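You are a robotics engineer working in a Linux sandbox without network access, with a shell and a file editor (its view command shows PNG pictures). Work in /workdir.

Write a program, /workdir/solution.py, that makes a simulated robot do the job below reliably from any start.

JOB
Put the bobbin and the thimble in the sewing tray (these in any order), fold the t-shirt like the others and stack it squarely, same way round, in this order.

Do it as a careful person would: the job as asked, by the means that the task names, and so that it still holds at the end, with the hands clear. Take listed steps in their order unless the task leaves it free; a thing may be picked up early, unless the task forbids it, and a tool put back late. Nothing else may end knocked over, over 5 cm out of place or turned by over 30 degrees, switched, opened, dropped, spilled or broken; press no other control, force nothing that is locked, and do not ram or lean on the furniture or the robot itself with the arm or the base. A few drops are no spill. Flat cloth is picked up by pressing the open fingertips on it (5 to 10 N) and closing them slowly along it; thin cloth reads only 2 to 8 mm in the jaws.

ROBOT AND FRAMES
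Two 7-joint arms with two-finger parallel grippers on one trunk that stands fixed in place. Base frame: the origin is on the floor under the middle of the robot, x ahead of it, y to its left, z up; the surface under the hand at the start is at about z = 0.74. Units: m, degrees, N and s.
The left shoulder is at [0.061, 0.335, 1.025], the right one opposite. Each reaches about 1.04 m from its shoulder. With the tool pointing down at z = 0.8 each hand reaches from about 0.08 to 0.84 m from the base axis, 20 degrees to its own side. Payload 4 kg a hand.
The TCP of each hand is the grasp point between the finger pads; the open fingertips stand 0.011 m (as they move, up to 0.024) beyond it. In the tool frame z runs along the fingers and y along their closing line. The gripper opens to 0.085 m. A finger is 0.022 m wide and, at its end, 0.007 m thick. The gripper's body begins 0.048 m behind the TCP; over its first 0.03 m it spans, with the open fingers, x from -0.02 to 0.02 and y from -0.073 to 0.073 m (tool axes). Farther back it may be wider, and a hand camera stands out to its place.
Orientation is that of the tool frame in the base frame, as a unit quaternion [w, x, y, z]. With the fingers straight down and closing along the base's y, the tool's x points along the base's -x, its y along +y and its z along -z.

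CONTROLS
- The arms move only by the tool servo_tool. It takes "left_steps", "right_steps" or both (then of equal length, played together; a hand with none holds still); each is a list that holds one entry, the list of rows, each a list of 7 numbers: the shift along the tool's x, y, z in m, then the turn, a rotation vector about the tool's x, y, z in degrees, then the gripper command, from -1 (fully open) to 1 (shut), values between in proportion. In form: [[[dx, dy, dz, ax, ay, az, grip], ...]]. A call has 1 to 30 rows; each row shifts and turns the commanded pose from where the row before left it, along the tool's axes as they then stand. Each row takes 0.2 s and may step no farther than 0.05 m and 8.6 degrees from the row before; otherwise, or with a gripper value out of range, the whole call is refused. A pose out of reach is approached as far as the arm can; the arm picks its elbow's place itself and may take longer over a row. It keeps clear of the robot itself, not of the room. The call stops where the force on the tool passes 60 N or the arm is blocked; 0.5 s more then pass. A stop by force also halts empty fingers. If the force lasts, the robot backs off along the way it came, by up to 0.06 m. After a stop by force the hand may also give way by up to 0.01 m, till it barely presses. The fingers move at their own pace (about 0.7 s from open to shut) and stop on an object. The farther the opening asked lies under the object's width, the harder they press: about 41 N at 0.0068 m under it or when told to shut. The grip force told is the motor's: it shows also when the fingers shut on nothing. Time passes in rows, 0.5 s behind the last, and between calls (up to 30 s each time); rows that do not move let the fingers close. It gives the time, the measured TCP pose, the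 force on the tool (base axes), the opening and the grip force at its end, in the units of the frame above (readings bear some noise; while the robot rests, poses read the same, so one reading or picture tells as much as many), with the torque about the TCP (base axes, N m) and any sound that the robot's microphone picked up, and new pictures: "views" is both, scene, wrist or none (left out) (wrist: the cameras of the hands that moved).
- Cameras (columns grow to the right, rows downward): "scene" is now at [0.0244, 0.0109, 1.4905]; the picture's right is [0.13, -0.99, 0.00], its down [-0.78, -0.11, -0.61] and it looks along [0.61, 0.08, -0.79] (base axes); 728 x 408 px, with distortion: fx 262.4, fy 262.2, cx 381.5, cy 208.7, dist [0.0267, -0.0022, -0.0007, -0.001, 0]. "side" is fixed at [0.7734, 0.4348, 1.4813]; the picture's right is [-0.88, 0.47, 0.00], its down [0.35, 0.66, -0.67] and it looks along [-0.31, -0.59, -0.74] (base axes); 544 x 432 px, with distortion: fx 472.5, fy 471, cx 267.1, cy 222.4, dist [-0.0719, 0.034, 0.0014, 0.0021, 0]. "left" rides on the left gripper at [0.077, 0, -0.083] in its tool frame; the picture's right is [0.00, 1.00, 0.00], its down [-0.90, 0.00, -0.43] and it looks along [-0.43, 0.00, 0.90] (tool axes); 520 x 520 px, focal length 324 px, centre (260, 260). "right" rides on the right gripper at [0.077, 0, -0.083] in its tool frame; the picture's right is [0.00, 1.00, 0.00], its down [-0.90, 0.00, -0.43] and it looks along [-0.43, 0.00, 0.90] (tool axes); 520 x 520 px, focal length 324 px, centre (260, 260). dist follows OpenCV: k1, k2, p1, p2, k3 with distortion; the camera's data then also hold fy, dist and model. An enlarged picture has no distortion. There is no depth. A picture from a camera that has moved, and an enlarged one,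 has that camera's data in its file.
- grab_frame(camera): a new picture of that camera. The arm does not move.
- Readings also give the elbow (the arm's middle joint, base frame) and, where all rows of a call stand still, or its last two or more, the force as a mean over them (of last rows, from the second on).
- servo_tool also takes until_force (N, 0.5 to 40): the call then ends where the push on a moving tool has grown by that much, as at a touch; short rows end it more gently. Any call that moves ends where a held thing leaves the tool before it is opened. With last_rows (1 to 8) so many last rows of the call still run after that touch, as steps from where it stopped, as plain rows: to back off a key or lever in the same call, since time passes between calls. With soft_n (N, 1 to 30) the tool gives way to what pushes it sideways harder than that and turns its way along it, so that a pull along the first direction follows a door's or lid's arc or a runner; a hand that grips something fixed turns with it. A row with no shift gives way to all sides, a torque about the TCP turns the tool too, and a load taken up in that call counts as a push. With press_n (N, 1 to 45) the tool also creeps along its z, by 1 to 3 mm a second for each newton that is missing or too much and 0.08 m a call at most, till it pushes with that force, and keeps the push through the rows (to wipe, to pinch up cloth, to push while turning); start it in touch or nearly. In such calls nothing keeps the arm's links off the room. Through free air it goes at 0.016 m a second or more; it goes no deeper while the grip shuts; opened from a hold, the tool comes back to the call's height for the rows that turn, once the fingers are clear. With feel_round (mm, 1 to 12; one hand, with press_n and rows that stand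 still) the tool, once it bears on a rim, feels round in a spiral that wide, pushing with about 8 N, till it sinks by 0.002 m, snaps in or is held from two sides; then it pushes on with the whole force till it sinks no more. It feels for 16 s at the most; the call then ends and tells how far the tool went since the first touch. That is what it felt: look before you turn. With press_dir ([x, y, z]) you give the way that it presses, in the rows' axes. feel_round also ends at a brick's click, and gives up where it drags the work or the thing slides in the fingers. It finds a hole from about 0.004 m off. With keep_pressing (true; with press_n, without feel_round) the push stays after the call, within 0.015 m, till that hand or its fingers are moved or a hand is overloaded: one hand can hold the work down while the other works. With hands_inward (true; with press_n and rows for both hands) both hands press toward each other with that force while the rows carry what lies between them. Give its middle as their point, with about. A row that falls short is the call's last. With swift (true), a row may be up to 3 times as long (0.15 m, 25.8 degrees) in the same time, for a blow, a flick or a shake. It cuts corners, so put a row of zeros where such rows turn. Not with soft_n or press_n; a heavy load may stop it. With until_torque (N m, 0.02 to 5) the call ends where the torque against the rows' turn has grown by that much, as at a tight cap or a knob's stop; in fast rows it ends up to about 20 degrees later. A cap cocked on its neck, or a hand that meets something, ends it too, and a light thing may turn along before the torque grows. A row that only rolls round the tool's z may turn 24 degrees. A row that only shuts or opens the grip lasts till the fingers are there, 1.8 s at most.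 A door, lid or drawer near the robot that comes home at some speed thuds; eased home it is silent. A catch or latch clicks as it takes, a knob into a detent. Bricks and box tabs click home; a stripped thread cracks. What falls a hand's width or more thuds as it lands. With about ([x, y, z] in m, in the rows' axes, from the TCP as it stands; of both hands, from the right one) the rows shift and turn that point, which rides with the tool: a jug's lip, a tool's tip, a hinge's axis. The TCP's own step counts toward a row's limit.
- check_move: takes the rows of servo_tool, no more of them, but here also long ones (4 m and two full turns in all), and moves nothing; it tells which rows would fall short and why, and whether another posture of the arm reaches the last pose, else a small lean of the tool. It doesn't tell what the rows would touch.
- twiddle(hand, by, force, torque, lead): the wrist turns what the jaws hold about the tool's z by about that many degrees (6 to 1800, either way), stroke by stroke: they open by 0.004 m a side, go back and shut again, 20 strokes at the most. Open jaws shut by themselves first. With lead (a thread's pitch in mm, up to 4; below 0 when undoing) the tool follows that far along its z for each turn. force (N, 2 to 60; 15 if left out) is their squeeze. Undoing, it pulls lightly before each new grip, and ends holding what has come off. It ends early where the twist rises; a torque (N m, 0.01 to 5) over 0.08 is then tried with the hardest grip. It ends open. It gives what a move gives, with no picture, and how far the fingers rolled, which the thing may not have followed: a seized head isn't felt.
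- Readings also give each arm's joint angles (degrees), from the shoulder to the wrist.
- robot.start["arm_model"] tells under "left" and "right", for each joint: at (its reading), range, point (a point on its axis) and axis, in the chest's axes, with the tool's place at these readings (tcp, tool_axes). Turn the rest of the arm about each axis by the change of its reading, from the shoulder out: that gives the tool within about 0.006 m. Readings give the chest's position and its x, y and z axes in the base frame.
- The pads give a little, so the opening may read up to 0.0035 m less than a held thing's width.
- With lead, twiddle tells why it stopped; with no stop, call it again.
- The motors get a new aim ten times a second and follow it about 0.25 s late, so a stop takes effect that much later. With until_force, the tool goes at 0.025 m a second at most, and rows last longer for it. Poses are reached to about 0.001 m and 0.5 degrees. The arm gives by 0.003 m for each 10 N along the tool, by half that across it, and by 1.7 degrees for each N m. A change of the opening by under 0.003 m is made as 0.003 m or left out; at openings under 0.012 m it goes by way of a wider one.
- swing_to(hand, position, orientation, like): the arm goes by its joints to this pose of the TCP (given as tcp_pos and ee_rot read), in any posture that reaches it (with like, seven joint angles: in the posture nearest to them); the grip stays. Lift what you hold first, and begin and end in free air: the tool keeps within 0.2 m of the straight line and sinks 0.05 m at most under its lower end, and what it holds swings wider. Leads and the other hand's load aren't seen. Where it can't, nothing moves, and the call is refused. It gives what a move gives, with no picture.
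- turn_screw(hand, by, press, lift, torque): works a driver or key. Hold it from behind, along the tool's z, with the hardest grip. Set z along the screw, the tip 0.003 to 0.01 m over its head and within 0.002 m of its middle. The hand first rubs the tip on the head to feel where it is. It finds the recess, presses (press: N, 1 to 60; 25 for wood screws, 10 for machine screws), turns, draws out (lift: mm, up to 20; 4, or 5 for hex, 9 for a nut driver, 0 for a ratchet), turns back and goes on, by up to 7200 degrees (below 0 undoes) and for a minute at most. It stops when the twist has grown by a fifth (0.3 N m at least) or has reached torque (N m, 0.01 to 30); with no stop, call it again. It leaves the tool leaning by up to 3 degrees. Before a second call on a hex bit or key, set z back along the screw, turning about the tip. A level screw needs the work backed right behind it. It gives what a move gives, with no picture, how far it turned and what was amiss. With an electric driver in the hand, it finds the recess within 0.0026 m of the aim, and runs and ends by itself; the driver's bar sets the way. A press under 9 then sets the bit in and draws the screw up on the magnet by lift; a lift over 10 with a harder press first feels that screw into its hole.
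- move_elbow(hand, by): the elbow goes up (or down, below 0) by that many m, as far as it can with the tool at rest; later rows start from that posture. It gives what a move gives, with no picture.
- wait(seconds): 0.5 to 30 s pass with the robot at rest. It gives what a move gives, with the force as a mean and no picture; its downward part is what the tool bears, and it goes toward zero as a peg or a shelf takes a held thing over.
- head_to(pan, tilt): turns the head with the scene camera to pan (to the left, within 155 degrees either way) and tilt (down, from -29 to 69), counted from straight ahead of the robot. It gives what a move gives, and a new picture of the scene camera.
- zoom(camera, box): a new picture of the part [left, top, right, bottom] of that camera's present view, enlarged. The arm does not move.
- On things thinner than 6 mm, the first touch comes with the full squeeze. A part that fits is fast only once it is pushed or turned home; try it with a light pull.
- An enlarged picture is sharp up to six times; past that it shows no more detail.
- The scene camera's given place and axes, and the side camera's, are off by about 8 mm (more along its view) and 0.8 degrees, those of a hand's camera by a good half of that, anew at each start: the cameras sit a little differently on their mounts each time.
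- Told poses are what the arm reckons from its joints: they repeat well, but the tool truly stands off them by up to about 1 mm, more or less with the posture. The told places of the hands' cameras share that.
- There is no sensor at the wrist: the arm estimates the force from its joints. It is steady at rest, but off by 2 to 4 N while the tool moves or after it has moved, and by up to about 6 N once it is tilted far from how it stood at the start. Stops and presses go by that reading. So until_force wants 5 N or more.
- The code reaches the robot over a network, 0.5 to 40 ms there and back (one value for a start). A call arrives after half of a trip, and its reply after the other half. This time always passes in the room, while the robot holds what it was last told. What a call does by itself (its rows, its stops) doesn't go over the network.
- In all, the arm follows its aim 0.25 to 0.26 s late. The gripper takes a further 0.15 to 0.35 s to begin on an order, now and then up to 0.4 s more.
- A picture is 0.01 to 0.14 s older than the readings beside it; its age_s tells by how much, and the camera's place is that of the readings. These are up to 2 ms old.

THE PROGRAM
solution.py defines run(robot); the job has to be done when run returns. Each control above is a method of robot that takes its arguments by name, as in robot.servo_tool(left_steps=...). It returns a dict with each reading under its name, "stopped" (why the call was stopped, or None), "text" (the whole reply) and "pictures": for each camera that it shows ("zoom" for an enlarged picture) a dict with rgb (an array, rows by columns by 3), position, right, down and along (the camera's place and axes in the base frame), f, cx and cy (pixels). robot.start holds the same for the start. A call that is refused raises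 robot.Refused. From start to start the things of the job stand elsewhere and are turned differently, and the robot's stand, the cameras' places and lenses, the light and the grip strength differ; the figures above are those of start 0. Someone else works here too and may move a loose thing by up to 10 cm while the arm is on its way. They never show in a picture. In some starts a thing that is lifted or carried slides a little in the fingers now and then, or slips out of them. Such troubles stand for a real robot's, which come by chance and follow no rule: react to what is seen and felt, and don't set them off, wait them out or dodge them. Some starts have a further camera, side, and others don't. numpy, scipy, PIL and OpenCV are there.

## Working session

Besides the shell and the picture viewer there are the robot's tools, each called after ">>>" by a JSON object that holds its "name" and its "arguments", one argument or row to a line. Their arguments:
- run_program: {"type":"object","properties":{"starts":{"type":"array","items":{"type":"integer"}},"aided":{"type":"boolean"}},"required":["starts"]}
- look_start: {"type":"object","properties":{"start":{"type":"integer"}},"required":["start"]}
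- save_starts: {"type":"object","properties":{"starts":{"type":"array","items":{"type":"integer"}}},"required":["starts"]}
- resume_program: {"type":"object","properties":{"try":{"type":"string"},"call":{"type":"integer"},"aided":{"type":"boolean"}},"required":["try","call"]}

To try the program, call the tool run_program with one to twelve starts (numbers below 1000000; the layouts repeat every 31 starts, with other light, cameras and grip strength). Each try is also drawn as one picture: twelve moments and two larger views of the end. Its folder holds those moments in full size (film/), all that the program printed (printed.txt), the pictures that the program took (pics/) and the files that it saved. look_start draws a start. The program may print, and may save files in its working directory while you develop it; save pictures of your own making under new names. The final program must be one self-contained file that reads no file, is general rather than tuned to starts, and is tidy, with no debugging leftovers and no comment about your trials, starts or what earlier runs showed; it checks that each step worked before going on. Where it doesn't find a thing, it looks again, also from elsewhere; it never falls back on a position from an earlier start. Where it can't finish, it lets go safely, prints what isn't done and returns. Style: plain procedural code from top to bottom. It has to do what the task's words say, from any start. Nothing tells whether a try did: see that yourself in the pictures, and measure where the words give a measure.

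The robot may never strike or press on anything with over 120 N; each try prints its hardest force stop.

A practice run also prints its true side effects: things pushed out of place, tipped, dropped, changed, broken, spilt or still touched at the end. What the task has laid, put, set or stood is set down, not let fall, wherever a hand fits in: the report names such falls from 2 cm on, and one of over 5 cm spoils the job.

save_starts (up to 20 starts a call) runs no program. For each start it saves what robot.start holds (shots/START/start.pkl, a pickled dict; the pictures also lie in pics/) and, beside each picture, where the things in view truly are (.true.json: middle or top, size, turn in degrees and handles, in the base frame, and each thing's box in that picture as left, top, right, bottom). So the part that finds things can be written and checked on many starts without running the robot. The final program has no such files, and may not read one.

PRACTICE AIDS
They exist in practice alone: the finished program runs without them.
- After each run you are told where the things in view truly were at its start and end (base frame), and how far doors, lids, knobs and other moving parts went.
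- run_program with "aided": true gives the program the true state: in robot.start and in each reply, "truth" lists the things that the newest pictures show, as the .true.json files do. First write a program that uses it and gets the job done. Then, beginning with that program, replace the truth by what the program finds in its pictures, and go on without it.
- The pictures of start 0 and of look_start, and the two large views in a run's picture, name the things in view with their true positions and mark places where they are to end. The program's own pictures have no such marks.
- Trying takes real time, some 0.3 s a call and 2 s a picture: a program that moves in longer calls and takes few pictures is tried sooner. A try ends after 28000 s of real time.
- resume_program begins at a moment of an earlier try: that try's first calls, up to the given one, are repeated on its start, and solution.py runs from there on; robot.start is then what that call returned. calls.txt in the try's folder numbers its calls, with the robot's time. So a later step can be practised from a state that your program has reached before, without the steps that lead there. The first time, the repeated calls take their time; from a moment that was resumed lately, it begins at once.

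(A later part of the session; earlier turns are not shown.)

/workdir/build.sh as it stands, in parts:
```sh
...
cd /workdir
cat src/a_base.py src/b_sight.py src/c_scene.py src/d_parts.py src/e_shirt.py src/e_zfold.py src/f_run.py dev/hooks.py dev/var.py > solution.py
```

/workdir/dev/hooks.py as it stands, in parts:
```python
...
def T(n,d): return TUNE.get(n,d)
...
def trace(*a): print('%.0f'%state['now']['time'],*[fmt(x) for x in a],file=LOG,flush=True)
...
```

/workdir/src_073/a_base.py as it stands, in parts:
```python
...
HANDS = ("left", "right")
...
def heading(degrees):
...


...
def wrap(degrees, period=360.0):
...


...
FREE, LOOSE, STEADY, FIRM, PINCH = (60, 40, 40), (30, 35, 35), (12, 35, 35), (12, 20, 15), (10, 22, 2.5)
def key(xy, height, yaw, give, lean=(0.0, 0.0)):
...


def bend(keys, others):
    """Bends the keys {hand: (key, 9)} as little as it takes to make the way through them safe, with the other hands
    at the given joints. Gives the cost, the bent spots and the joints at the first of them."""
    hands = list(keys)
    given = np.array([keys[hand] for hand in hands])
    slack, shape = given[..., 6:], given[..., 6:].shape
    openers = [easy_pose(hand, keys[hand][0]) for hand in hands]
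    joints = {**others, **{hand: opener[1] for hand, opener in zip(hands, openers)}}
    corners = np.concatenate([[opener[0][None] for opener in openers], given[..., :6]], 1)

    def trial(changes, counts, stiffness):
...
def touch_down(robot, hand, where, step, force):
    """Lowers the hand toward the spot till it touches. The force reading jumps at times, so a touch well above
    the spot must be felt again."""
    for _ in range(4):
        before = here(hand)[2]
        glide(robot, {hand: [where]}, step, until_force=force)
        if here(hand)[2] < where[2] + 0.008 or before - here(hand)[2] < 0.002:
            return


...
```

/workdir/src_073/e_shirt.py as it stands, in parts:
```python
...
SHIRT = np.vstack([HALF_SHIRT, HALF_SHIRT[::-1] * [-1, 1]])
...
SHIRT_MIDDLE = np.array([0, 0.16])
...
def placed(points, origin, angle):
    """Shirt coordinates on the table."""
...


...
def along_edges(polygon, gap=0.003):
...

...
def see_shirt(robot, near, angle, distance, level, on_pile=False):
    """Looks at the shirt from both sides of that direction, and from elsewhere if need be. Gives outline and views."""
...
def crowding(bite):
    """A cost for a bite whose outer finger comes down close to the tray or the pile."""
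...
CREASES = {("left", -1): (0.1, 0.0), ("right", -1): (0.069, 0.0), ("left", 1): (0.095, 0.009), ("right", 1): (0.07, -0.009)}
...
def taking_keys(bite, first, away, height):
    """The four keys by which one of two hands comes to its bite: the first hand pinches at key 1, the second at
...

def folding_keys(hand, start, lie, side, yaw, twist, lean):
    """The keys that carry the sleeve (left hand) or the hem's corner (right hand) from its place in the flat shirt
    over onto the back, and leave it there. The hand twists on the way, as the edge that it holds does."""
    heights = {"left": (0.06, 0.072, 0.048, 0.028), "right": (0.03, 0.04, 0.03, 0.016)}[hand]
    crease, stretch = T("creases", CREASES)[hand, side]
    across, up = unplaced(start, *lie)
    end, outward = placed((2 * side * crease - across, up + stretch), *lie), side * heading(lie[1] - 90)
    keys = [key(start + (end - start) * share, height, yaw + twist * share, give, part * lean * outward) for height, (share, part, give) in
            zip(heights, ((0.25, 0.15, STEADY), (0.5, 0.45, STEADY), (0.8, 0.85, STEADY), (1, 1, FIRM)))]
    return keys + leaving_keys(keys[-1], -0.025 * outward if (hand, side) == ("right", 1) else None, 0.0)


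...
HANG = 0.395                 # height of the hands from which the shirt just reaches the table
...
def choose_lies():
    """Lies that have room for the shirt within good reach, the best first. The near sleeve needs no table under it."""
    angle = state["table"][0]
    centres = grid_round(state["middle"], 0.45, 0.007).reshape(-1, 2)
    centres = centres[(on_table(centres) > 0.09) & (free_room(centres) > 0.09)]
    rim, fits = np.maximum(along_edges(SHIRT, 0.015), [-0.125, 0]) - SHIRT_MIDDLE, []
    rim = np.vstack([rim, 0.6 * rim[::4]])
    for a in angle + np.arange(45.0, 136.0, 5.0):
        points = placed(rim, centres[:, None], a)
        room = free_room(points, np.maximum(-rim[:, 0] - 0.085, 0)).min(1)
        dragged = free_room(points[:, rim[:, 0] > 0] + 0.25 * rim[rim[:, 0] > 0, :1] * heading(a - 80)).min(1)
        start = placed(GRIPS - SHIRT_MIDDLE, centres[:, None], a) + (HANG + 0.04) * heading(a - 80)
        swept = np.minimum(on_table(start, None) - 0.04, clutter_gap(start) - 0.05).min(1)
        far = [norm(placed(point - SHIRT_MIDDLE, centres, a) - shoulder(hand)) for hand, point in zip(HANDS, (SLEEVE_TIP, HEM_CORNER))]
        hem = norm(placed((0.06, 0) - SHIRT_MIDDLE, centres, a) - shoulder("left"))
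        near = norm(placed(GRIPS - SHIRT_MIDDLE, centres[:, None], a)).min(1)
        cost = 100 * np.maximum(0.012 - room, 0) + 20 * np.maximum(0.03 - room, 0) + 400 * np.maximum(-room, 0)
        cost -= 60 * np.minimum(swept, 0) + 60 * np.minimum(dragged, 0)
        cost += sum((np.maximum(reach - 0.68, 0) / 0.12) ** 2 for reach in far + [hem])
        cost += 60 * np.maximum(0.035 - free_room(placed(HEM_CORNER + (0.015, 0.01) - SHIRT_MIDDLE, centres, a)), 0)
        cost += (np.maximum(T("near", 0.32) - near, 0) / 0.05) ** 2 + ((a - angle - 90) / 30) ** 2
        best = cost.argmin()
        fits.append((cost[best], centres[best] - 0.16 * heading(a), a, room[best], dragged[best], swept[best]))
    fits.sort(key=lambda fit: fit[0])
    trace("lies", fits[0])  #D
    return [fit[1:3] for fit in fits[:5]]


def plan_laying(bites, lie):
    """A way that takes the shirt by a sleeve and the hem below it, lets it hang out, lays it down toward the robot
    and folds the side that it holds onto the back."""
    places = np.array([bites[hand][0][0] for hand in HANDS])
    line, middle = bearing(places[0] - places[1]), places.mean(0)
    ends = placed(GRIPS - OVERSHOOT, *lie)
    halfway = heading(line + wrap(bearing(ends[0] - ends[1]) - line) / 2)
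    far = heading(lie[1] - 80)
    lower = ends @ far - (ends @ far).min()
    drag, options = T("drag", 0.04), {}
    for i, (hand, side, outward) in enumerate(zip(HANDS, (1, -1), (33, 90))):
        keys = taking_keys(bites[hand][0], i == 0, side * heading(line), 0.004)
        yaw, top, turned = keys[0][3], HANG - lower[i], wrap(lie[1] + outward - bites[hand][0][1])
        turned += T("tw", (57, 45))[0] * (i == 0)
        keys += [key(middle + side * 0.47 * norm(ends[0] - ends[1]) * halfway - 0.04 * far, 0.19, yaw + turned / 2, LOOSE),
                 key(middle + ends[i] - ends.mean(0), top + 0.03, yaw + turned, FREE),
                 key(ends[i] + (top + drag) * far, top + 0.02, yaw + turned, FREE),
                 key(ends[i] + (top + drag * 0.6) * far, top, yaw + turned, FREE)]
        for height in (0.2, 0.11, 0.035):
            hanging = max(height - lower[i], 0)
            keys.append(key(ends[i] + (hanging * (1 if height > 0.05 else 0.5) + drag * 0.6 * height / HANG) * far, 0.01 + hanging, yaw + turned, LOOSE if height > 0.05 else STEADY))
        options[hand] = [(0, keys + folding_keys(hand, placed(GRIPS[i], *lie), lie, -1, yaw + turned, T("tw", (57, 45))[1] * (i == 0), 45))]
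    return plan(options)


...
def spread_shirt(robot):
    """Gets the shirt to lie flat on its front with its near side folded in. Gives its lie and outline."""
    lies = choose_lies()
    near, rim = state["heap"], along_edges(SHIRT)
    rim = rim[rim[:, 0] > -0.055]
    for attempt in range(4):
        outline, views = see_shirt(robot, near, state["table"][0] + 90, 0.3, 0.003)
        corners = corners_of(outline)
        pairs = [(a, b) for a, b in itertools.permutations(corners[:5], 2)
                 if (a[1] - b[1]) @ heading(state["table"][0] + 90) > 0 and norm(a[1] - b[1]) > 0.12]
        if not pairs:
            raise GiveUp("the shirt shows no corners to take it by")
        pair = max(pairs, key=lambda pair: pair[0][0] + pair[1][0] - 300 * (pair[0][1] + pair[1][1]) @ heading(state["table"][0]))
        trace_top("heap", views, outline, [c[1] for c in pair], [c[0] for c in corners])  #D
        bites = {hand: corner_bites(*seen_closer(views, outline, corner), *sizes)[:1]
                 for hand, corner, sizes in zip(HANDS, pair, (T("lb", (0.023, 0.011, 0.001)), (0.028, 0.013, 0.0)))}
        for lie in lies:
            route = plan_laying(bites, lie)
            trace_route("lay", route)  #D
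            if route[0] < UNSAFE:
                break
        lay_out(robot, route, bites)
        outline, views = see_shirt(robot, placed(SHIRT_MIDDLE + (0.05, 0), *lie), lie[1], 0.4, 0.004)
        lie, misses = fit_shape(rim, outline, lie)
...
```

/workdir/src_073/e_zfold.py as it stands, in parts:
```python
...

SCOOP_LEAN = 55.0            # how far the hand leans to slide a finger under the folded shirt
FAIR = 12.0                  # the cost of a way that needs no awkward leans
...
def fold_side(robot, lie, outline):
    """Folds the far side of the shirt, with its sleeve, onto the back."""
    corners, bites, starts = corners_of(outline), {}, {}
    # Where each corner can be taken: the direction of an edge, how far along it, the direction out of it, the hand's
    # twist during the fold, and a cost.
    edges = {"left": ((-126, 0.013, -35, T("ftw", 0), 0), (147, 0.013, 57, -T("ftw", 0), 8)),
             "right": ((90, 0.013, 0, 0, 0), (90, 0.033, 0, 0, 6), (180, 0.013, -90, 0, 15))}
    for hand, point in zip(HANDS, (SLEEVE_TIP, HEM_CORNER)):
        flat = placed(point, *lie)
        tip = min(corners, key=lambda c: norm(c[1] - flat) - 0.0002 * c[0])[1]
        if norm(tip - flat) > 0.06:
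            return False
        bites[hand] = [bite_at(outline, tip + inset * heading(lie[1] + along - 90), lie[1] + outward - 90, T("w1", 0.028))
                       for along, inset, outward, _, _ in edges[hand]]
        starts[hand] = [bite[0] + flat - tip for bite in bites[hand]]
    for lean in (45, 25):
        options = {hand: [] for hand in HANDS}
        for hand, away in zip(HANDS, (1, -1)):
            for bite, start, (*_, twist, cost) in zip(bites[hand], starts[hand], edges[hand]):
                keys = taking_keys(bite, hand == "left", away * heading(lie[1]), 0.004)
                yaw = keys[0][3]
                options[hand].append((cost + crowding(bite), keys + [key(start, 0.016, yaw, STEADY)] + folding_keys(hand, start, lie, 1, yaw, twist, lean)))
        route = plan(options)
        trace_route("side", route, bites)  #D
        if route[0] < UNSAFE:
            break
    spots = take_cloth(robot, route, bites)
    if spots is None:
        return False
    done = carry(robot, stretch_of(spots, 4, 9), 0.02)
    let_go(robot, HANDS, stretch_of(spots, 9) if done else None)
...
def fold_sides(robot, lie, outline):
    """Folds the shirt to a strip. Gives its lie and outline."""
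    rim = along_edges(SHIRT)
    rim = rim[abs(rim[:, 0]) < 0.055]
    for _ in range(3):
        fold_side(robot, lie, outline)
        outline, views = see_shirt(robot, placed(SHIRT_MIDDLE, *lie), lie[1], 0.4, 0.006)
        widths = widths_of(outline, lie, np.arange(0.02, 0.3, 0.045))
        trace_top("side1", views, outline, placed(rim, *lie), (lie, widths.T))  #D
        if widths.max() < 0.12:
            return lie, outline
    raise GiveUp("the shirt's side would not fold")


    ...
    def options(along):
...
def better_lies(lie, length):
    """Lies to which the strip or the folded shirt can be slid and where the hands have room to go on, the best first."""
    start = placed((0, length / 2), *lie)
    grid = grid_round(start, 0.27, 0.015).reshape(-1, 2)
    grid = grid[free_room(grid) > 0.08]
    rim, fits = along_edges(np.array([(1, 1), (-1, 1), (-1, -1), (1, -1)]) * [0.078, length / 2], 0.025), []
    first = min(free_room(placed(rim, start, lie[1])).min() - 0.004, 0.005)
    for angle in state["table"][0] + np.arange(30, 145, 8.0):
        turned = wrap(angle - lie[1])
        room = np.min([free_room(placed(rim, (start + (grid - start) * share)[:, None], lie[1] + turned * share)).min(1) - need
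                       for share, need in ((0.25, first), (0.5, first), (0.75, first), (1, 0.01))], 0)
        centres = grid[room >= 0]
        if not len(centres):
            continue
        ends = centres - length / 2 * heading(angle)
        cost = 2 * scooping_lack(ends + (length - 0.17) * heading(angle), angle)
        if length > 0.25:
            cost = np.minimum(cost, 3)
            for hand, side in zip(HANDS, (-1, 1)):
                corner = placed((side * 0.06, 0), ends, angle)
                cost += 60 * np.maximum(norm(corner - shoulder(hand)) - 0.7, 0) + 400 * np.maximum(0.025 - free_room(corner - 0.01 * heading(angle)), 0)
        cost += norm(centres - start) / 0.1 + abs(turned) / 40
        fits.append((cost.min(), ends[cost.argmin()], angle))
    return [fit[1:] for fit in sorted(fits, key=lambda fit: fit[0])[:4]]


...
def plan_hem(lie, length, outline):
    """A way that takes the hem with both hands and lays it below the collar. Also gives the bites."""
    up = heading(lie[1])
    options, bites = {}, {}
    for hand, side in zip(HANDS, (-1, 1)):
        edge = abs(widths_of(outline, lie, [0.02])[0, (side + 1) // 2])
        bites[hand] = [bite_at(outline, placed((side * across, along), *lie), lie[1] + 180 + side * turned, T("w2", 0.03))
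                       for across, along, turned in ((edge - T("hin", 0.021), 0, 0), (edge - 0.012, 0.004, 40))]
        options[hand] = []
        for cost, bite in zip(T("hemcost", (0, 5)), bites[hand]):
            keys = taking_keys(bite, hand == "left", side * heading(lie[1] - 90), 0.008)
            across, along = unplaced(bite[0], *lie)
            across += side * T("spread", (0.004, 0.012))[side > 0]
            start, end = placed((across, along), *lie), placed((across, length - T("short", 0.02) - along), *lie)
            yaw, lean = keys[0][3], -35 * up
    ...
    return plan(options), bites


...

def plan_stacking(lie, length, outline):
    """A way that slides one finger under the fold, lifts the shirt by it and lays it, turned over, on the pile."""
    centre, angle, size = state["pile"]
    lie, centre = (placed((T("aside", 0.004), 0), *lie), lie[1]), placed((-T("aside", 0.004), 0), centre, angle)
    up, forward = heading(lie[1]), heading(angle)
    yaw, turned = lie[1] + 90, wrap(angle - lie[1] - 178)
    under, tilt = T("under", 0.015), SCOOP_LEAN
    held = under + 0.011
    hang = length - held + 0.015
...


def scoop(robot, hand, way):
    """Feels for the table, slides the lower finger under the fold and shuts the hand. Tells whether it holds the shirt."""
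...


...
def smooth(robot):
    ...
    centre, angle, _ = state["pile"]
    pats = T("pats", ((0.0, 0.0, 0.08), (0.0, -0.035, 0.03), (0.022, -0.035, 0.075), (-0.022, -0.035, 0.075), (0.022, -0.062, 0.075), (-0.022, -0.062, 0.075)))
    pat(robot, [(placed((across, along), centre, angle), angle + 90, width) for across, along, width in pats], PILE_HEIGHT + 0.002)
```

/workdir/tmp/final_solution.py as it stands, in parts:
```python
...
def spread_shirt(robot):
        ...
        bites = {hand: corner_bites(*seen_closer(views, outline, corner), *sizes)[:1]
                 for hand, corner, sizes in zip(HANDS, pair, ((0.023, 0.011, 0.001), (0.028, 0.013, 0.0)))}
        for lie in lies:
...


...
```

```bash
cd /workdir; python3 - <<'EOF'
import re
def sub(f,a,b,n=1):
    s=open(f).read()
    assert s.count(a)>=1,(f,a)
    if n==1: assert s.count(a)==1,(f,a,s.count(a))
    open(f,'w').write(s.replace(a,b))
E='src/e_shirt.py';Z='src/e_zfold.py';A='src/a_base.py'
sub(E,'T("creases", CREASES)[hand, side]','CREASES[hand, side]')
sub(E,'''    for i, (hand, side, outward) in enumerate(zip(HANDS, (1, -1), (33, 90))):
        keys = taking_keys(bites[hand][0], i == 0, side * heading(line), 0.004)
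        yaw, top, turned = keys[0][3], HANG - lower[i], wrap(lie[1] + outward - bites[hand][0][1])
        turned += T("tw", (57, 45))[0] * (i == 0)
''','''    for i, (hand, side, outward, hanging_twist, folding_twist) in enumerate((("left", 1, 33, 57, 45), ("right", -1, 90, 0, 0))):
        keys = taking_keys(bites[hand][0], i == 0, side * heading(line), 0.004)
        yaw, top, turned = keys[0][3], HANG - lower[i], wrap(lie[1] + outward - bites[hand][0][1]) + hanging_twist
''')
sub(E,'''            keys.append(key(ends[i] + (hanging * (1 if height > 0.05 else 0.5) + drag * 0.6 * height / HANG) * far, 0.01 + hanging, yaw + turned, LOOSE if height > 0.05 else STEADY))
''','''            ahead = hanging * (1 if height > 0.05 else 0.5) + drag * 0.6 * height / HANG
            keys.append(key(ends[i] + ahead * far, 0.01 + hanging, yaw + turned, LOOSE if height > 0.05 else STEADY))
''')
sub(E,'yaw + turned, T("tw", (57, 45))[1] * (i == 0), 45))]','yaw + turned, 45, folding_twist))]')
sub(E,'def folding_keys(hand, start, lie, side, yaw, twist, lean):','def folding_keys(hand, start, lie, side, yaw, lean, twist=0):')
sub(E,'The hand twists on the way, as the edge that it holds does."""','The hand may twist on the way, as the edge that it holds does."""')
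sub(E,'(T("lb", (0.023, 0.011, 0.001)), (0.028, 0.013, 0.0))','((0.023, 0.011, 0.001), (0.028, 0.013, 0.0))')
sub(E,'''        fits.append((cost[best], centres[best] - 0.16 * heading(a), a, room[best], dragged[best], swept[best]))
    fits.sort(key=lambda fit: fit[0])
    trace("lies", fits[0])  #D
    return [fit[1:3] for fit in fits[:5]]
''','''        fits.append((cost[best], centres[best] - SHIRT_MIDDLE[1] * heading(a), a))
    return [fit[1:] for fit in sorted(fits, key=lambda fit: fit[0])[:5]]
''')
sub(E,'''    for attempt in range(4):
        outline, views = see_shirt(robot, near''','''    for _ in range(4):
        outline, views = see_shirt(robot, near''')
sub(Z,'''    # Where each corner can be taken: the direction of an edge, how far along it, the direction out of it, the hand's
    # twist during the fold, and a cost.
    edges = {"left": ((-126, 0.013, -35, T("ftw", 0), 0), (147, 0.013, 57, -T("ftw", 0), 8)),
             "right": ((90, 0.013, 0, 0, 0), (90, 0.033, 0, 0, 6), (180, 0.013, -90, 0, 15))}
''','''    # Where each corner can be taken: the direction of an edge, how far along it, the direction out of it, and a cost.
    edges = {"left": ((-126, 0.013, -35, 0), (147, 0.013, 57, 8)),
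             "right": ((90, 0.013, 0, 0), (90, 0.033, 0, 6), (180, 0.013, -90, 15))}
''')
sub(Z,'for along, inset, outward, _, _ in edges[hand]]','for along, inset, outward, _ in edges[hand]]')
sub(Z,'for bite, start, (*_, twist, cost) in zip','for bite, start, (*_, cost) in zip')
sub(Z,'''                options[hand].append((cost + crowding(bite), keys + [key(start, 0.016, yaw, STEADY)] + folding_keys(hand, start, lie, 1, yaw, twist, lean)))
''','''                keys += [key(start, 0.016, yaw, STEADY)] + folding_keys(hand, start, lie, 1, yaw, lean)
                options[hand].append((cost + crowding(bite), keys))
''')
sub(Z,'''    rim = along_edges(SHIRT)
    rim = rim[abs(rim[:, 0]) < 0.055]
    for _ in range(3):
        fold_side''','''    rim = along_edges(SHIRT)  #D
    rim = rim[abs(rim[:, 0]) < 0.055]  #D
    for _ in range(3):
        fold_side''')
sub(Z,'''    for hand, side in zip(HANDS, (-1, 1)):
        edge = abs''','''    for hand, side, spread in zip(HANDS, (-1, 1), (0.004, 0.012)):
        edge = abs''')
sub(Z,'side * T("spread", (0.004, 0.012))[side > 0]','side * spread')
sub(Z,'''    lie, centre = (placed((T("aside", 0.004), 0), *lie), lie[1]), placed((-T("aside", 0.004), 0), centre, angle)
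''','''    under, aside = 0.015, 0.004          # how far the finger goes under the fold, and how far beside its middle
    lie, centre = (placed((aside, 0), *lie), lie[1]), placed((-aside, 0), centre, angle)
''')
sub(Z,'''    under, tilt = T("under", 0.015), SCOOP_LEAN
''','')
s=open(Z).read(); i=s.index('def plan_stacking'); j=s.index('def scoop(')
s=s[:i]+re.sub(r'\btilt\b','SCOOP_LEAN',s[i:j])+s[j:]; open(Z,'w').write(s)
sub(Z,'''    pats = T("pats", ((0.0, 0.0, 0.08), (0.0, -0.035, 0.03), (0.022, -0.035, 0.075), (-0.022, -0.035, 0.075), (0.022, -0.062, 0.075), (-0.022, -0.062, 0.075)))
''','''    pats = [(0.0, 0.0, 0.08), (0.0, -0.035, 0.03)]
    pats += [(across, along, 0.075) for along in (-0.035, -0.062) for across in (0.022, -0.022)]
''')
sub(A,'''    at the given joints. Gives the cost, the bent spots and the joints at the first of them."""''','''    at the given joints; a way that stays just short of safe is bent once more, harder. Gives the cost, the bent spots
    and the joints at the first of them."""''')
EOF
grep -n "on_pile\|see_shirt(\|shirt_outline(" src/*.py; grep -n 'T("' src/*.py | cut -c1-160; cat src/b_sight.py src/c_scene.py src/d_parts.py
```

```text
src/e_shirt.py:29:def shirt_outline(views, near, level, on_pile=False):
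src/e_shirt.py:34:    if not on_pile:
src/e_shirt.py:40:    cloth = cv2.morphologyEx(cloth.astype(np.uint8), cv2.MORPH_OPEN, np.ones((4, 4) if on_pile else (5, 5)))
src/e_shirt.py:54:    outline = shirt_outline(views, state["middle"], 0.003)
src/e_shirt.py:58:def see_shirt(robot, near, angle, distance, level, on_pile=False):
src/e_shirt.py:65:        outline = shirt_outline(views, near, level, on_pile)
src/e_shirt.py:127:    own = shirt_outline([view], outline.mean(0), 0.003)
src/e_shirt.py:305:        outline, views = see_shirt(robot, near, state["table"][0] + 90, 0.3, 0.003)
src/e_shirt.py:321:        outline, views = see_shirt(robot, placed(SHIRT_MIDDLE + (0.05, 0), *lie), lie[1], 0.4, 0.004)
src/e_zfold.py:94:        outline, views = see_shirt(robot, placed(SHIRT_MIDDLE, *lie), lie[1], 0.4, 0.006)
src/e_zfold.py:166:    outline, views = see_shirt(robot, placed((0, length / 2), *lie), lie[1], 0.4 if length > 0.25 else 0.33, 0.006 if length > 0.25 else 0.013)
src/a_base.py:246:    for stiffness in T("stiff", (1.5, 4.0)):
src/a_base.py:259:        if not -T("hope", 4) < least[0] < 0:
src/e_shirt.py:146:            width, where = width + 0.005, where - np.r_[T("redeep", 0.005) * heading(outward), 0, 0, 0, 0]
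src/e_shirt.py:181:        where[4:6] -= T("tilt", 4) * (hand in burrowing) * heading(bite[1])
src/e_shirt.py:183:        coming = np.array([raised(beside, 0.03), raised(beside, T("bh", 0.008)), raised(0 * beside, T("bh", 0.008))])
src/e_shirt.py:256:        cost += (np.maximum(T("near", 0.32) - near, 0) / 0.05) ** 2 + ((a - angle - 90) / 30) ** 2
src/e_shirt.py:271:    drag, options = T("drag", 0.04), {}
src/e_shirt.py:324:        if T("stop", 0) == 2: raise GiveUp("stop")  #D
src/e_zfold.py:29:        glide(robot, {hand: [raised(down, -0.004)]}, 0.005, until_force=T("patn", 9))
src/e_zfold.py:45:        bites[hand] = [bite_at(outline, tip + inset * heading(lie[1] + along - 90), lie[1] + outward - 90, T("w1", 0.028))
src/e_zfold.py:205:        bites[hand] = [bite_at(outline, placed((side * across, along), *lie), lie[1] + 180 + side * turned, T("w2", 0.03))
src/e_zfold.py:206:                       for across, along, turned in ((edge - T("hin", 0.021), 0, 0), (edge - 0.012, 0.004, 40))]
src/e_zfold.py:208:        for cost, bite in zip(T("hemcost", (0, 5)), bites[hand]):
src/e_zfold.py:212:            start, end = placed((across, along), *lie), placed((across, length - T("short", 0.02) - along), *lie)
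src/e_zfold.py:215:                     for share, height, part in T("arc", ((0.12, 0.09, 0), (0.5, 0.14, 0.3), (0.86, 0.095, 0.8), (1, 0.026, 1)))]
src/e_zfold.py:252:    land, end, low = size[0] / 2 + T("land", 0.025), held - length / 2 + T("end", 0.015), T("low3", 0.02)
src/e_zfold.py:258:    for lean in T("lean3", (45, 28, 10)):
src/f_run.py:23:        if not T("noparts", 0):  #D
src/f_run.py:28:        if T("stop", 0) == 3: raise GiveUp("stop")  #D


# ---------------------------------------------------------------- cameras

WOOD = np.array([0.35, 0.24])        # the table's yellow and red tint, to which each camera is balanced


def cast_of(tints):
    """A list with the camera's colour cast, or an empty one. Wood is the warmest common tint, cloth aside."""
    tints = tints[(abs((tints - WOOD) @ [1, -1]) < 0.25) & (tints.sum(-1) > 0.2)]
    counts, yellows, reds = np.histogram2d(*tints.T, 50, WOOD[:, None] + [-0.5, 0.5])
    counts = ndimage.gaussian_filter(counts, 2.0)
    rows, columns = np.nonzero((counts == ndimage.maximum_filter(counts, 7)) & (counts > max(0.1 * counts.max(), 150)))
    if not len(rows):
        return []
    warmest = max(np.c_[yellows[rows], reds[columns]], key=sum)
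    return [np.median(tints[(abs(tints - warmest) < [0.16, 0.13]).all(-1)], 0) - WOOD]


def view_of(reply, camera):
    """A picture with its camera's data, two tints of each pixel and a mask of what the robot leaves in sight."""
    shot = reply["pictures"][camera]
    logs = np.log(cv2.GaussianBlur(shot["rgb"].astype(np.float32), (0, 0), 0.8) + 8)
    tints = np.stack([logs[..., 1] - logs[..., 2], logs[..., 0] - logs[..., 1]], -1)
    view = {"camera": camera, "rgb": shot["rgb"], "position": np.array(shot["position"], float),
            "axes": np.array([shot["right"], shot["down"], shot["along"]], float).T,
            "lens": np.array([[shot["f"], 0, shot["cx"]], [0, shot.get("fy", shot["f"]), shot["cy"]], [0, 0, 1]], float),
            "dist": np.array(shot.get("dist", np.zeros(5)), float), "bright": logs[..., 1].copy()}
    clear = np.ones(logs.shape[:2], np.uint8)
    if camera in HANDS:
        clear[305:, :150] = clear[305:, 360:] = clear[475:] = 0
    for hand in set(HANDS) - {camera}:
        joints = np.array(reply[hand + "_joint angles"], float)
        middles = np.vstack([balls(hand, joints), chain(hand, joints)[0][:2]])
        depths = (middles - view["position"]) @ view["axes"][:, 2]
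        for pixel, depth, radius in zip(project(view, middles), depths, np.r_[np.maximum(RADII, 0.04), 0.06, 0.06]):
            if depth > 0.08:
                cv2.circle(clear, tuple(int(p) for p in pixel), int(shot["f"] * (radius + 0.012) / depth), 0, -1)
    casts = state["casts"].setdefault(camera, [])
    casts += cast_of(tints[clear > 0])
    yellow, red = np.moveaxis(tints - (np.median(casts, 0) if casts else 0), -1, 0).astype(np.float32)
    warmth, bright = yellow + red, view["bright"]
    around = cv2.medianBlur((np.clip(warmth, 0, 1) * 255).astype(np.uint8), 41) / 255
    grey = warmth < np.where(around > 0.1, np.minimum(0.6 * around, 0.36), 0.36)
    glare = (logs[..., 0] > np.log(250)) & (logs[..., 2] < np.log(240)) & (yellow > 0.08) & (yellow < 0.57) & ~grey
    wood = glare | (abs(yellow - WOOD[0]) < 0.22) & (abs(red - WOOD[1]) < 0.17) & (warmth > 0.33)
    cloth = ndimage.binary_dilation(yellow > 0.72, iterations=5, mask=yellow > 0.58).astype(np.uint8)
    cloth = ndimage.binary_fill_holes(cv2.morphologyEx(cloth, cv2.MORPH_CLOSE, np.ones((7, 7))))
    lit = bright > np.median(bright[wood | cloth]) - 0.62
    kinds = {"cloth": cloth, "blue": (yellow < -0.35) & (red < 0), "pink": (red - yellow > 0.36) & (red > 0.2),
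             "metal": grey & lit & (yellow > -0.2) & (red < 0.22), "bare": wood & lit}
    low = (kinds["bare"] | cloth).astype(np.uint8)
    kinds["low"] = cv2.erode(cv2.morphologyEx(low, cv2.MORPH_CLOSE, np.ones((4, 4))), np.ones((7, 7)))
    for name, layer in {"yellow": yellow, "red": red, "bright": bright, **kinds}.items():
        view[name] = np.where(clear > 0, layer, np.nan).astype(np.float32)
    return view


def placement(view, mount=None):
    """The camera's place and axes, put right by what is known of its mount."""
    mount = state["mount"].get(view["camera"], np.zeros(6)) if mount is None else mount
    return view["position"] + view["axes"] @ mount[:3], view["axes"] @ turn(mount[3:])


def project(view, points):
    position, axes = placement(view)
    local = (np.asarray(points, float) - position) @ axes
    x, y = np.moveaxis(np.clip(local[..., :2] / np.maximum(local[..., 2:], 1e-3), -2.5, 2.5), -1, 0)
    k1, k2, p1, p2, k3 = view["dist"]
    r = x * x + y * y
    bent = np.stack([x * k + 2 * p1 * x * y + p2 * (r + 2 * x * x), y * k + p1 * (r + 2 * y * y) + 2 * p2 * x * y], -1)
    return bent * np.diag(view["lens"])[:2] + view["lens"][:2, 2]


def sight_lines(view, pixels):
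    """Unit directions through the pixels, in the camera's own axes."""
    flat = cv2.undistortPoints(np.asarray(pixels, float).reshape(-1, 1, 2), view["lens"], view["dist"])[:, 0]
    lines = np.c_[flat, np.ones(len(flat))]
    return lines / norm(lines)[:, None]


def on_level(view, pixels, height):
    """Where the sight lines through the pixels meet the level that far above the table."""
    position, axes = placement(view)
    lines = sight_lines(view, pixels) @ axes.T
    return (position + lines * ((TABLE_Z + height - position[2]) / np.minimum(lines[:, 2], -1e-3))[:, None])[:, :2]


def sample(view, layer, points):
    """One layer of the view at the pixels that show these points (rows, columns, 3); NaN where none does."""
    pixels = project(view, points).astype(np.float32)
    return cv2.remap(view[layer], pixels[..., 0], pixels[..., 1], cv2.INTER_LINEAR, borderValue=np.nan)


def behind(view, points, height, level):
    """Where the view's sight lines through the points at that height meet the other level."""
    eye = placement(view)[0]
    return eye[:2] + (points - eye[:2]) * (eye[2] - TABLE_Z - level) / (eye[2] - TABLE_Z - height)


def agreed(views, kind, points, unseen=0.0):
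    """How far all the views that show each point agree that it is of this kind, from 0 to 1."""
    return np.nan_to_num(np.fmin.reduce([sample(view, kind, points) for view in views]), nan=unseen)


def grid_round(centre, half, cell):
    steps = np.arange(-half, half + cell / 2, cell)
    return np.asarray(centre)[:2] + np.stack(np.meshgrid(steps, steps, indexing="ij"), -1)


def viewpoint(target, distance, yaw, slant):
    """The spot from which a hand's camera has the target in the part of its picture that the fingers leave free.
    The line of sight slants as a lean does."""
    lean = slant - 11 * heading(yaw)
    sight = np.array([-0.077, 0, 0.083 + TIP]) - distance * np.array([-0.19, 0, 0.98])
    return np.array([*(at_height(target, 0.0) + tool_axes(yaw, lean) @ sight), yaw, *lean])


def look(robot, target, distance, yaw=None, slant=(0.0, 0.0), hand=None):
    """A list with a hand's picture of the target, as nearly as asked as is safe, or an empty one. The picture's
    columns run along the yaw."""
    hand = hand or state["eye"]
    other = HANDS[1 - HANDS.index(hand)]
    middle = middle_yaw(hand, target)
    yaws = [middle, middle + 60] if yaw is None else [middle + wrap(yaw - middle, 180), middle + wrap(yaw - middle + 90, 180) * 0.5]
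    options = []
    for yaw, size, way in [(yaws[0], 0, 0)] + list(itertools.product(yaws, (8, 16, 26, 38), range(0, 360, 45))):
        where = viewpoint(target, distance, yaw, np.asarray(slant) + size * heading(middle + 180 + way))
        joints = {hand: elbow_up(hand, where), other: state["rest"][other][1]}
        margin = safety({hand: where[None, None]}, joints)[0].min()
        options.append((size + 14 * (yaw != yaws[0]) + 10 * max(1.5 - margin, 0) + UNSAFE * (margin < 0), where, joints[hand]))
        if options[-1][0] == size < 20:
            break
    cost, where, joints = min(options, key=lambda option: option[0])
    if cost >= UNSAFE:
        return []
    travel(robot, {hand: (where, joints)})
    return [view_of(hold_still(robot, {hand: 0.085}, views="wrist"), hand)]


def calibrate(views):
    """Finds how the cameras truly sit on their mounts, so that the sight lines to the same marks meet."""
    sift, marks = cv2.SIFT_create(1500, contrastThreshold=0.012), []
    for view in views:
        grey = cv2.cvtColor(view["rgb"], cv2.COLOR_RGB2GRAY)
        points, looks = sift.detectAndCompute(cv2.GaussianBlur(grey, (0, 0), 0.7), np.isfinite(view["bright"]).astype(np.uint8))
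        marks.append((sight_lines(view, np.array([p.pt for p in points]) - 0.25), looks))
    pairs = []
    for i in range(len(views)):
        for j in range(i):
            found = cv2.BFMatcher().knnMatch(marks[i][1], marks[j][1], k=2)
            a, b = np.array([(m.queryIdx, m.trainIdx) for m, n in found if m.distance < 0.8 * n.distance] + [(0, 0)]).T
            pairs.append([views[i], marks[i][0][a], views[j], marks[j][0][b]])
    cameras = sorted({view["camera"] for view in views})
    doubt = np.array([0.005] * 3 + [0.008] * 3)

    def meeting(mounts, one, a, two, b):
        mounts = dict(zip(cameras, mounts.reshape(-1, 6) * doubt))
        (p, first), (q, second) = placement(one, mounts[one["camera"]]), placement(two, mounts[two["camera"]])
        a, b = a @ first.T, b @ second.T
        across = np.cross(a, b)
        size = np.maximum(norm(across), 1e-6)
        return across @ (q - p) / size, p[2] + a[:, 2] * (np.cross(q - p, b) * across).sum(1) / size ** 2 - TABLE_Z

    mounts = np.zeros(6 * len(cameras))
    for limit in (0.02, 0.005, 0.002):
        kept = []
        for one, a, two, b in pairs:
            gap, height = meeting(mounts, one, a, two, b)
            good = (abs(gap) < limit) & (height > -0.005 - limit) & (height < 0.12)
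            kept.append((one, a[good], two, b[good]))
        mounts = least_squares(lambda m: np.concatenate([meeting(m, *pair)[0] * 4 / limit for pair in kept] + [m]),
                               mounts, loss="soft_l1").x
    state["mount"].update(zip(cameras, mounts.reshape(-1, 6) * doubt))


# ---------------------------------------------------------------- the table and what is on it

TRAY_HEIGHT = 0.028
PILE_HEIGHT = 0.04


def find_table(views):
    """Finds the table's direction, the walls that stand at its edges and its front edge."""
    grid = grid_round(state["middle"], 0.85, 0.004)
    points = at_height(grid, 0.0)
    edges, outward, warmths = [], [], []
    for view in views:
        warmth = np.clip(sample(view, "yellow", points) + sample(view, "red", points), 0.1, 0.62)
        slope = np.nan_to_num(-np.stack(np.gradient(cv2.GaussianBlur(warmth, (0, 0), 1.5)), -1))
        edge = (norm(slope) > 0.04) & (norm(grid - view["position"][:2]) < 2.2 * (view["position"][2] - TABLE_Z))
        edge &= norm(slope) > 0.85 * ndimage.maximum_filter(norm(slope), 3)
        edges.append(grid[edge])
        outward.append(bearing(slope[edge]))
        warmths.append(warmth)
    edges, outward = np.vstack(edges), np.concatenate(outward)
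    warm = cv2.erode(np.nan_to_num(np.fmin.reduce(warmths)), np.ones((7, 7))) > 0.48
    wood = max(blobs(warm & (norm(grid - state["middle"]) < 0.8), grid), key=len)[::5]

    known = {90 * round(wrap(bearing(-normal) - state["table"][0]) / 90): -offset for normal, offset in state["walls"]}

    def wall_toward(angle, side):
        """The longest straight border between wood and grey with no wood beyond it: its length and its offset."""
        offsets = edges[abs(wrap(outward - angle - side)) < 15] @ heading(angle + side)
        offsets = offsets[offsets > np.percentile(wood @ heading(angle + side), 98) - 0.01]
        if side in known or -side in known:
            offsets = offsets[abs(offsets - known.get(side, np.inf)) < 0.07]
        if len(offsets) < 20:
            return 0, 0.0, side
        counts = np.exp(-((offsets[::5, None] - offsets) / 0.007) ** 2).sum(1)
        return counts.max(), np.median(offsets[abs(offsets - offsets[::5][counts.argmax()]) < 0.01]), side

    fits = []
    for angle in state["table"][0] + np.arange(-4, 4, 0.2) if known else bearing(state["middle"]) + np.arange(-50, 50, 0.5):
        back, side = wall_toward(angle, 0), max(wall_toward(angle, -90), wall_toward(angle, 90))
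        fits.append((np.sqrt(back[0]) + np.sqrt(side[0]), angle, back, side))
< truncated lines 248-300 >
...   grid = grid_round(near, within, 0.002)
    blue = ndimage.binary_closing(agreed(views, "blue", at_height(grid, TRAY_HEIGHT)) > 0.5, iterations=2)
    pieces = [piece for piece in blobs(ndimage.binary_fill_holes(blue), grid) if 2000 < len(piece) < 5000]
    if not pieces:
        return None
    centre, size, angle = cv2.minAreaRect(min(pieces, key=lambda piece: norm(piece.mean(0) - near)).astype(np.float32))
    return np.array(centre), angle + 90 * (size[1] > size[0]), np.sort(size)[::-1]


def find_pile(views, near, within, height=PILE_HEIGHT):
    """The box of the top shirt of the pile, lengthwise toward its collar, or None."""
    grid = grid_round(near, within, 0.002)
    prints = [piece.mean(0) for piece in blobs(agreed(views, "pink", at_height(grid, height - 0.004)) > 0.5, grid) if len(piece) > 220]
    round_it = 0.05 * heading(np.arange(0, 360, 5.0))[None]
    prints = [place for place in prints if agreed(views, "cloth", at_height(place + round_it, height - 0.004)).mean() > 0.8]
    if not prints:
        return None
    centre = flower = min(prints, key=lambda place: norm(place - near))
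    out, across = np.arange(0.06, 0.125, 0.001), np.arange(-0.06, 0.061, 0.003)

    def border(angle):
        """How sharply the cloth ends in that direction, and where."""
        strip = centre + out[:, None, None] * heading(angle) + across[:, None] * heading(angle + 90)
        share = agreed(views, "cloth", at_height(strip, height - 0.01)).mean(1)
        drop = -np.gradient(ndimage.gaussian_filter1d(share, 2.0))
        return drop.max(), out[drop.argmax()]

    for _ in range(2):
        borders = np.array([border(angle) for angle in range(360)]).reshape(4, 90, 2)
        angle = int(ndimage.gaussian_filter1d(borders[..., 0].sum(0), 2.0, mode="wrap").argmax())
        reaches = borders[:, angle, 1]
        centre = centre + reaches @ heading(angle + np.arange(0, 360, 90)) / 2
    sizes = reaches + np.roll(reaches, 2)

    # The collar's seams show as fine lines on one side of the print.
    seams = np.zeros(4)
    for side, view in itertools.product(range(4), views):
        ring = flower + np.arange(0.039, 0.06, 0.001)[:, None, None] * heading(angle + 90 * side + np.arange(-25, 25, 1.0))
        shade = cv2.GaussianBlur(sample(view, "bright", at_height(ring, height - 0.004)), (0, 0), 4, sigmaY=1)
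        seams[side] += np.nan_to_num(abs(np.diff(shade, 2, axis=0)).mean(), nan=0.002)
    side = int(seams.argmax())
    trace("pile", centre, angle + 90 * side, sizes, seams * 1000 / len(views), flower - centre)  #D
    return centre, wrap(angle + 90.0 * side), np.array([sizes[side], sizes[side - 1]])


def map_clutter(views):
    """Maps what else stands on the table: a thing can only be where no picture shows the table through it."""
    cell = 0.01
    grid = grid_round(state["middle"], 0.8, cell)
    solid, heights = (on_table(grid) > 0.025) & (box_gap(grid, state["tray"]) > 0.02) & (box_gap(grid, state["pile"]) > 0.02), np.zeros(grid.shape[:2])
    for level in np.arange(0.0, 0.32, cell):
        solid &= np.nan_to_num(np.fmax.reduce([sample(view, "low", at_height(grid, level)) for view in views])) < 0.5
        if level == 0:
            labels = ndimage.label(ndimage.binary_dilation(solid))[0]
            solid &= np.bincount(labels[solid], minlength=labels.max() + 1)[labels] > 30
        heights[solid] = level + cell
    state["heights"] = grid, heights
    mark_obstacles()


def mark_obstacles():
    """Turns the clutter, the tray and the pile into distances for the arms to keep."""
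    grid, heights = state["heights"]
    cell = grid[1, 0, 0] - grid[0, 0, 0]
    heights = np.maximum.reduce([heights, TRAY_HEIGHT * (box_gap(grid, state["tray"]) < 0), PILE_HEIGHT * (box_gap(grid, state["pile"]) < 0)])
    empty = np.arange(0.0, 0.6, cell) >= heights[..., None]
    distances = ndimage.distance_transform_edt(empty) - ndimage.distance_transform_edt(~empty) - np.where(empty, 0.3, -0.7)
    state["clutter"] = at_height(grid[0, 0], 0.0), cell, distances * cell
    state["floor"] = ndimage.distance_transform_edt(state["heights"][1] == 0) * cell - cell / 2


def clutter_gap(points):
    """How far the points on the table lie from the clutter."""
    corner, cell, _ = state["clutter"]
    return ndimage.map_coordinates(state["floor"], np.moveaxis((points - corner[:2]) / cell, -1, 0), order=1, mode="nearest")


def choose_rests():
    """Gives each hand a place to wait, near the robot and away from the work."""
    state["rest"] = {}
    for hand, side in zip(HANDS, (1, -1)):
        options = []
        for outward, height in itertools.product((20, 5, -10, -25, -40), (0.28, 0.34)):
            place = shoulder(hand) + 0.34 * heading(state["table"][0] + side * outward)
            where = spot(place, height, middle_yaw(hand, place))
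            joints = elbow_up(hand, where)
            options.append((min(safety({hand: where[None, None]}, {hand: joints})[0].min(), 1.5), where, joints))
        state["rest"][hand] = max(options, key=lambda option: option[0])[1:]


def see_again(robot, name):
    """Looks closely at the tray or the pile, and from farther off if it is not there, and notes its box. Gives the views."""
    centre, angle, _ = state[name]
    for distance in (0.3, 0.4, 0.5):
        views = []
        for side in (-1, 1):
            views += look(robot, centre, distance, None, 10 * side * heading(angle + 300 * distance))
        box = {"tray": find_tray, "pile": find_pile}[name](views, centre, distance) if views else None
        if box:
            state[name] = box
            return views
    raise GiveUp("the %s is not to be found" % name)


def survey(robot):
    """Looks the table over with all cameras. Finds its edges, the tray, the pile and the clutter; gives the views."""
    views = [view_of(robot.start, camera) for camera in ("scene",) + HANDS]
    for pan in (0, -35, 35, -70, 70, None):
        state["middle"] = find_work(views)
        if state["middle"] is not None:
            break
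        if pan is None:
            raise GiveUp("no shirts are to be seen")
        views.append(view_of(note(robot.head_to(pan=pan, tilt=50)), "scene"))
    find_table(views)
    choose_rests()
    middle, (angle, front) = state["middle"], state["table"]
    state["eye"] = eye = min(HANDS, key=lambda hand: norm(middle - shoulder(hand)))
    other = HANDS[1 - HANDS.index(eye)]
    ahead = heading(angle)
    roomy = max((heading(angle + 90), heading(angle - 90)), key=lambda way: on_table(middle + 0.5 * way))
    edge = middle - ahead * (middle @ ahead - front)
    far, views = [view for view in views if view["camera"] == "scene"], []
    for hand, depth, aside, distance, turned, slant in (
            (other, 0.2, 0.38, 0.42, 0, 0), (other, 0.52, 0.38, 0.44, 0, 20), (other, 0.27, 0.25, 0.38, 75, 0),
            (eye, 0.17, 0.0, 0.42, 0, 0), (eye, 0.52, 0.0, 0.44, 0, 20), (eye, 0.25, 0.17, 0.4, 80, 0), (eye, 0.28, -0.05, 0.34, -60, 5)):
        views += look(robot, edge + depth * ahead + aside * roomy, distance, angle + turned, slant * ahead, hand)
        if aside == 0 and depth < 0.2:
            far.append(view_of(robot.grab_frame(camera="scene") | {k: state["now"][k] for k in ("left_joint angles", "right_joint angles")}, "scene"))
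    calibrate(views)
    for name, finder in (("tray", find_tray), ("pile", find_pile)):
        state[name] = finder(views, middle, 0.7) or finder(far, middle, 0.7) or (middle, angle, None)
    views += see_again(robot, "pile")
    if not find_tray(views, middle, 0.7):
        views += see_again(robot, "tray")
    find_table(views)
    state["doubt"] = 0.005
    map_clutter(views + far)
    choose_rests()
    trace_survey(views + far)  #D
    return views


# ---------------------------------------------------------------- the bobbin and the thimble

# Each part's kind of pixel, the level at which its patch lies, its radius, and the fingertips' height for the grip.
PARTS = {"bobbin": ("pink", 0.026, 0.015, 0.009), "thimble": ("metal", 0.02, 0.01, 0.005)}


def find_part(views, name, near, within):
    """Where the part stands, or None."""
    kind, level, radius, _ = PARTS[name]
    cell = 0.001 if within < 0.2 else 0.002
    grid = grid_round(near, within, cell)
    off = norm(grid_round((0, 0), 0.03, cell))
    disc, ring = (off < 0.8 * radius).astype(np.float32), ((off > radius + 0.008) & (off < radius + 0.015)).astype(np.float32)
    scores, patches = [], []
    for view in views:
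        patch = sample(view, kind, at_height(grid, level))
        patch[on_table(behind(view, grid, level, 0.0)) < (0.002 if kind == "metal" else -0.03)] = np.nan
        seen = cv2.filter2D(np.isfinite(patch).astype(np.float32), -1, disc / disc.sum()) > 0.8
        patches.append(np.nan_to_num(patch))
        score = cv2.filter2D(patches[-1], -1, disc / disc.sum()) - 2 * cv2.filter2D(patches[-1], -1, ring / ring.sum())
        scores.append(np.where(seen, score, np.nan))
    score = np.nansum(scores, 0) / (np.isfinite(scores).sum(0) + 0.3)
    score[(on_table(grid, 0.03) < 0.03) | (clutter_gap(grid) < 0.03) | (box_gap(grid, state["pile"]) < 0)] = 0
    score -= 0.3 * np.maximum(norm(grid - state["middle"]) - 0.4, 0)
    trace("part", name, score.max(), grid[np.unravel_index(score.argmax(), score.shape)])  #D
    if score.max() < 0.2:
        return None
    place = grid[np.unravel_index(score.argmax(), score.shape)]
    for _ in range(3):
        weights = np.sum(patches, 0) * (norm(grid - place) < radius + 0.009)
        place = np.average(grid.reshape(-1, 2), 0, weights.ravel())
    return place


def search_part(robot, name, near):
    """Looks for the part at the given place and then all round it. Gives its place, or None, and the last views."""
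    depth, length = heading(state["table"][0]), heading(state["table"][0] + 90)
    for aside, distance in ((0 * depth, 0.3), (-0.12 * depth, 0.42), (0.2 * length, 0.42), (-0.2 * length, 0.42), (0.2 * depth, 0.42)):
        hand = min(HANDS, key=lambda h: norm(near + aside - shoulder(h)))
        views = look(robot, near + aside, distance, hand=hand)
        place = find_part(views, name, near + aside, 0.19 if distance < 0.4 else 0.35) if views else None
        if place is not None:
            break
    return place, views


def awkwardness(views, name, place):
    """For each yaw in steps of 15 degrees, how much is in the open fingers' way or points a corner at them."""
    kind, level, radius, _ = PARTS[name]
    yaws = np.arange(0, 180, 15)
    out = np.arange(radius + 0.012, 0.055, 0.003)
    feet = np.array([(a, b) for a in np.r_[out, -out] for b in np.arange(-0.014, 0.015, 0.004)])
    points = place + feet[:, :1] * heading(yaws + 90)[:, None] + feet[:, 1:] * heading(yaws)[:, None]
    busy = sum(agreed(views, other, at_height(points, 0.015)) for other in ("cloth", "blue", "pink", "metal"))
    corners = place + (radius + 0.002) * heading(yaws[:, None] + np.add.outer([0, 90, 180, 270], [-14, -7, 0, 7, 14]).ravel())
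    return dict(zip(yaws, 30 * busy.mean(1) + 30 * agreed(views, kind, at_height(corners, level - 0.006)).mean(1) ** 2))


def plan_part(name, place, slot, views):
    """A way that takes the part at its place and sets it down at the slot in the tray."""
    low = PARTS[name][3]
    costs, routes = awkwardness(views, name, place), []
    across = state["tray"][1]
    for hand in sorted(HANDS, key=lambda h: max(norm(place - shoulder(h)), norm(slot - shoulder(h)))):
        options = []
        for yaw in sorted(costs, key=lambda y: costs[y] + abs(wrap(y - middle_yaw(hand, place), 180)) / 90)[:2]:
            end = yaw + wrap(across - yaw, 180)
            upright = (8, 8, 3)
            options.append((costs[yaw], [
                key(place, 0.14, yaw, FIRM), key(place, 0.06, yaw, upright), key(place, low, yaw, upright),
                key(place, low + 0.04, yaw, upright), key(slot, low + 0.04, end, upright),
                key(slot, low + 0.002, end, upright), key(slot, 0.13, end, FIRM)]))
        routes.append(plan({hand: options}))
        if routes[-1][0] < 6:
            break
    return min(routes, key=lambda route: route[0])


def pick_and_place(robot, name, place, slot, views):
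    """One try at putting the part into the tray. Gives where to look for the part next."""
    radius = PARTS[name][2]
    spots = set_out(robot, plan_part(name, place, slot, views))
    (hand, way), = spots.items()
    state["grip"][hand] = grip_for(0.085)
    for _ in range(3):
        glide(robot, {hand: way[1:2]}, views="wrist")
        seen = find_part([view_of(state["now"], hand)], name, place, 0.04) if hand in state["now"]["pictures"] else None
        trace("hover", name, hand, place, seen)  #D
        if seen is None or norm(seen - place) > 0.02:
            glide(robot, {hand: way[:1]})
            return place
        shift, place = seen - place, seen
        way[:4, :2] += shift
        if norm(shift) < 0.005:
            break
    hold_still(robot, {hand: 2 * radius + 0.026})
    if not glide(robot, {hand: way[1:3]}, 0.02):
        hold_still(robot, {hand: 0})
    held = 1.4 * radius < opening(hand) < 2 * radius + 0.012
    trace("grip", name, opening(hand), held)  #D
    if held and not glide(robot, {hand: way[3:5]}, 0.03) and opening(hand) > radius:
        touch_down(robot, hand, way[5], 0.005, 6)
        trace("set", here(hand), state["now"]["stopped"])  #D
    place = here(hand)[:2]
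    hold_still(robot, {hand: 2 * radius + 0.016})
    glide(robot, {hand: [raised(here(hand), 0.11)]})
    return place


def put_parts_in_tray(robot, survey_views):
    """Puts both parts into the tray and sees that they are there."""
    places = {name: find_part(survey_views, name, state["middle"], 0.6) for name in PARTS}
    for name in PARTS:
        place, views = places[name], survey_views
        if place is None:
            place, views = search_part(robot, name, (state["middle"] + state["tray"][0]) / 2)
        for _ in range(8):
            if place is None or box_gap(place, state["tray"]) < -0.008:
                break
            centre, angle, size = state["tray"]
            slots = [centre + side * size[0] * 0.21 * heading(angle) for side in (1, -1)]
            inside = [p for other, p in places.items() if other != name and p is not None and box_gap(p, state["tray"]) < 0]
            slot = max(slots, key=lambda s: norm(s - inside[0]) if inside else -norm(s - place))
            place, views = search_part(robot, name, pick_and_place(robot, name, place, slot, views))
            tray = find_tray(views, centre, 0.25) if views else None
            trace("tray", tray and tray[0] - centre)  #D
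            if tray and norm(tray[0] - centre) > 0.02:
                see_again(robot, "tray")
                mark_obstacles()
        places[name] = place
        if place is None or box_gap(place, state["tray"]) > -0.008:
            raise GiveUp("the %s %s" % (name, "is not to be found" if place is None else "would not go into the tray"))
```

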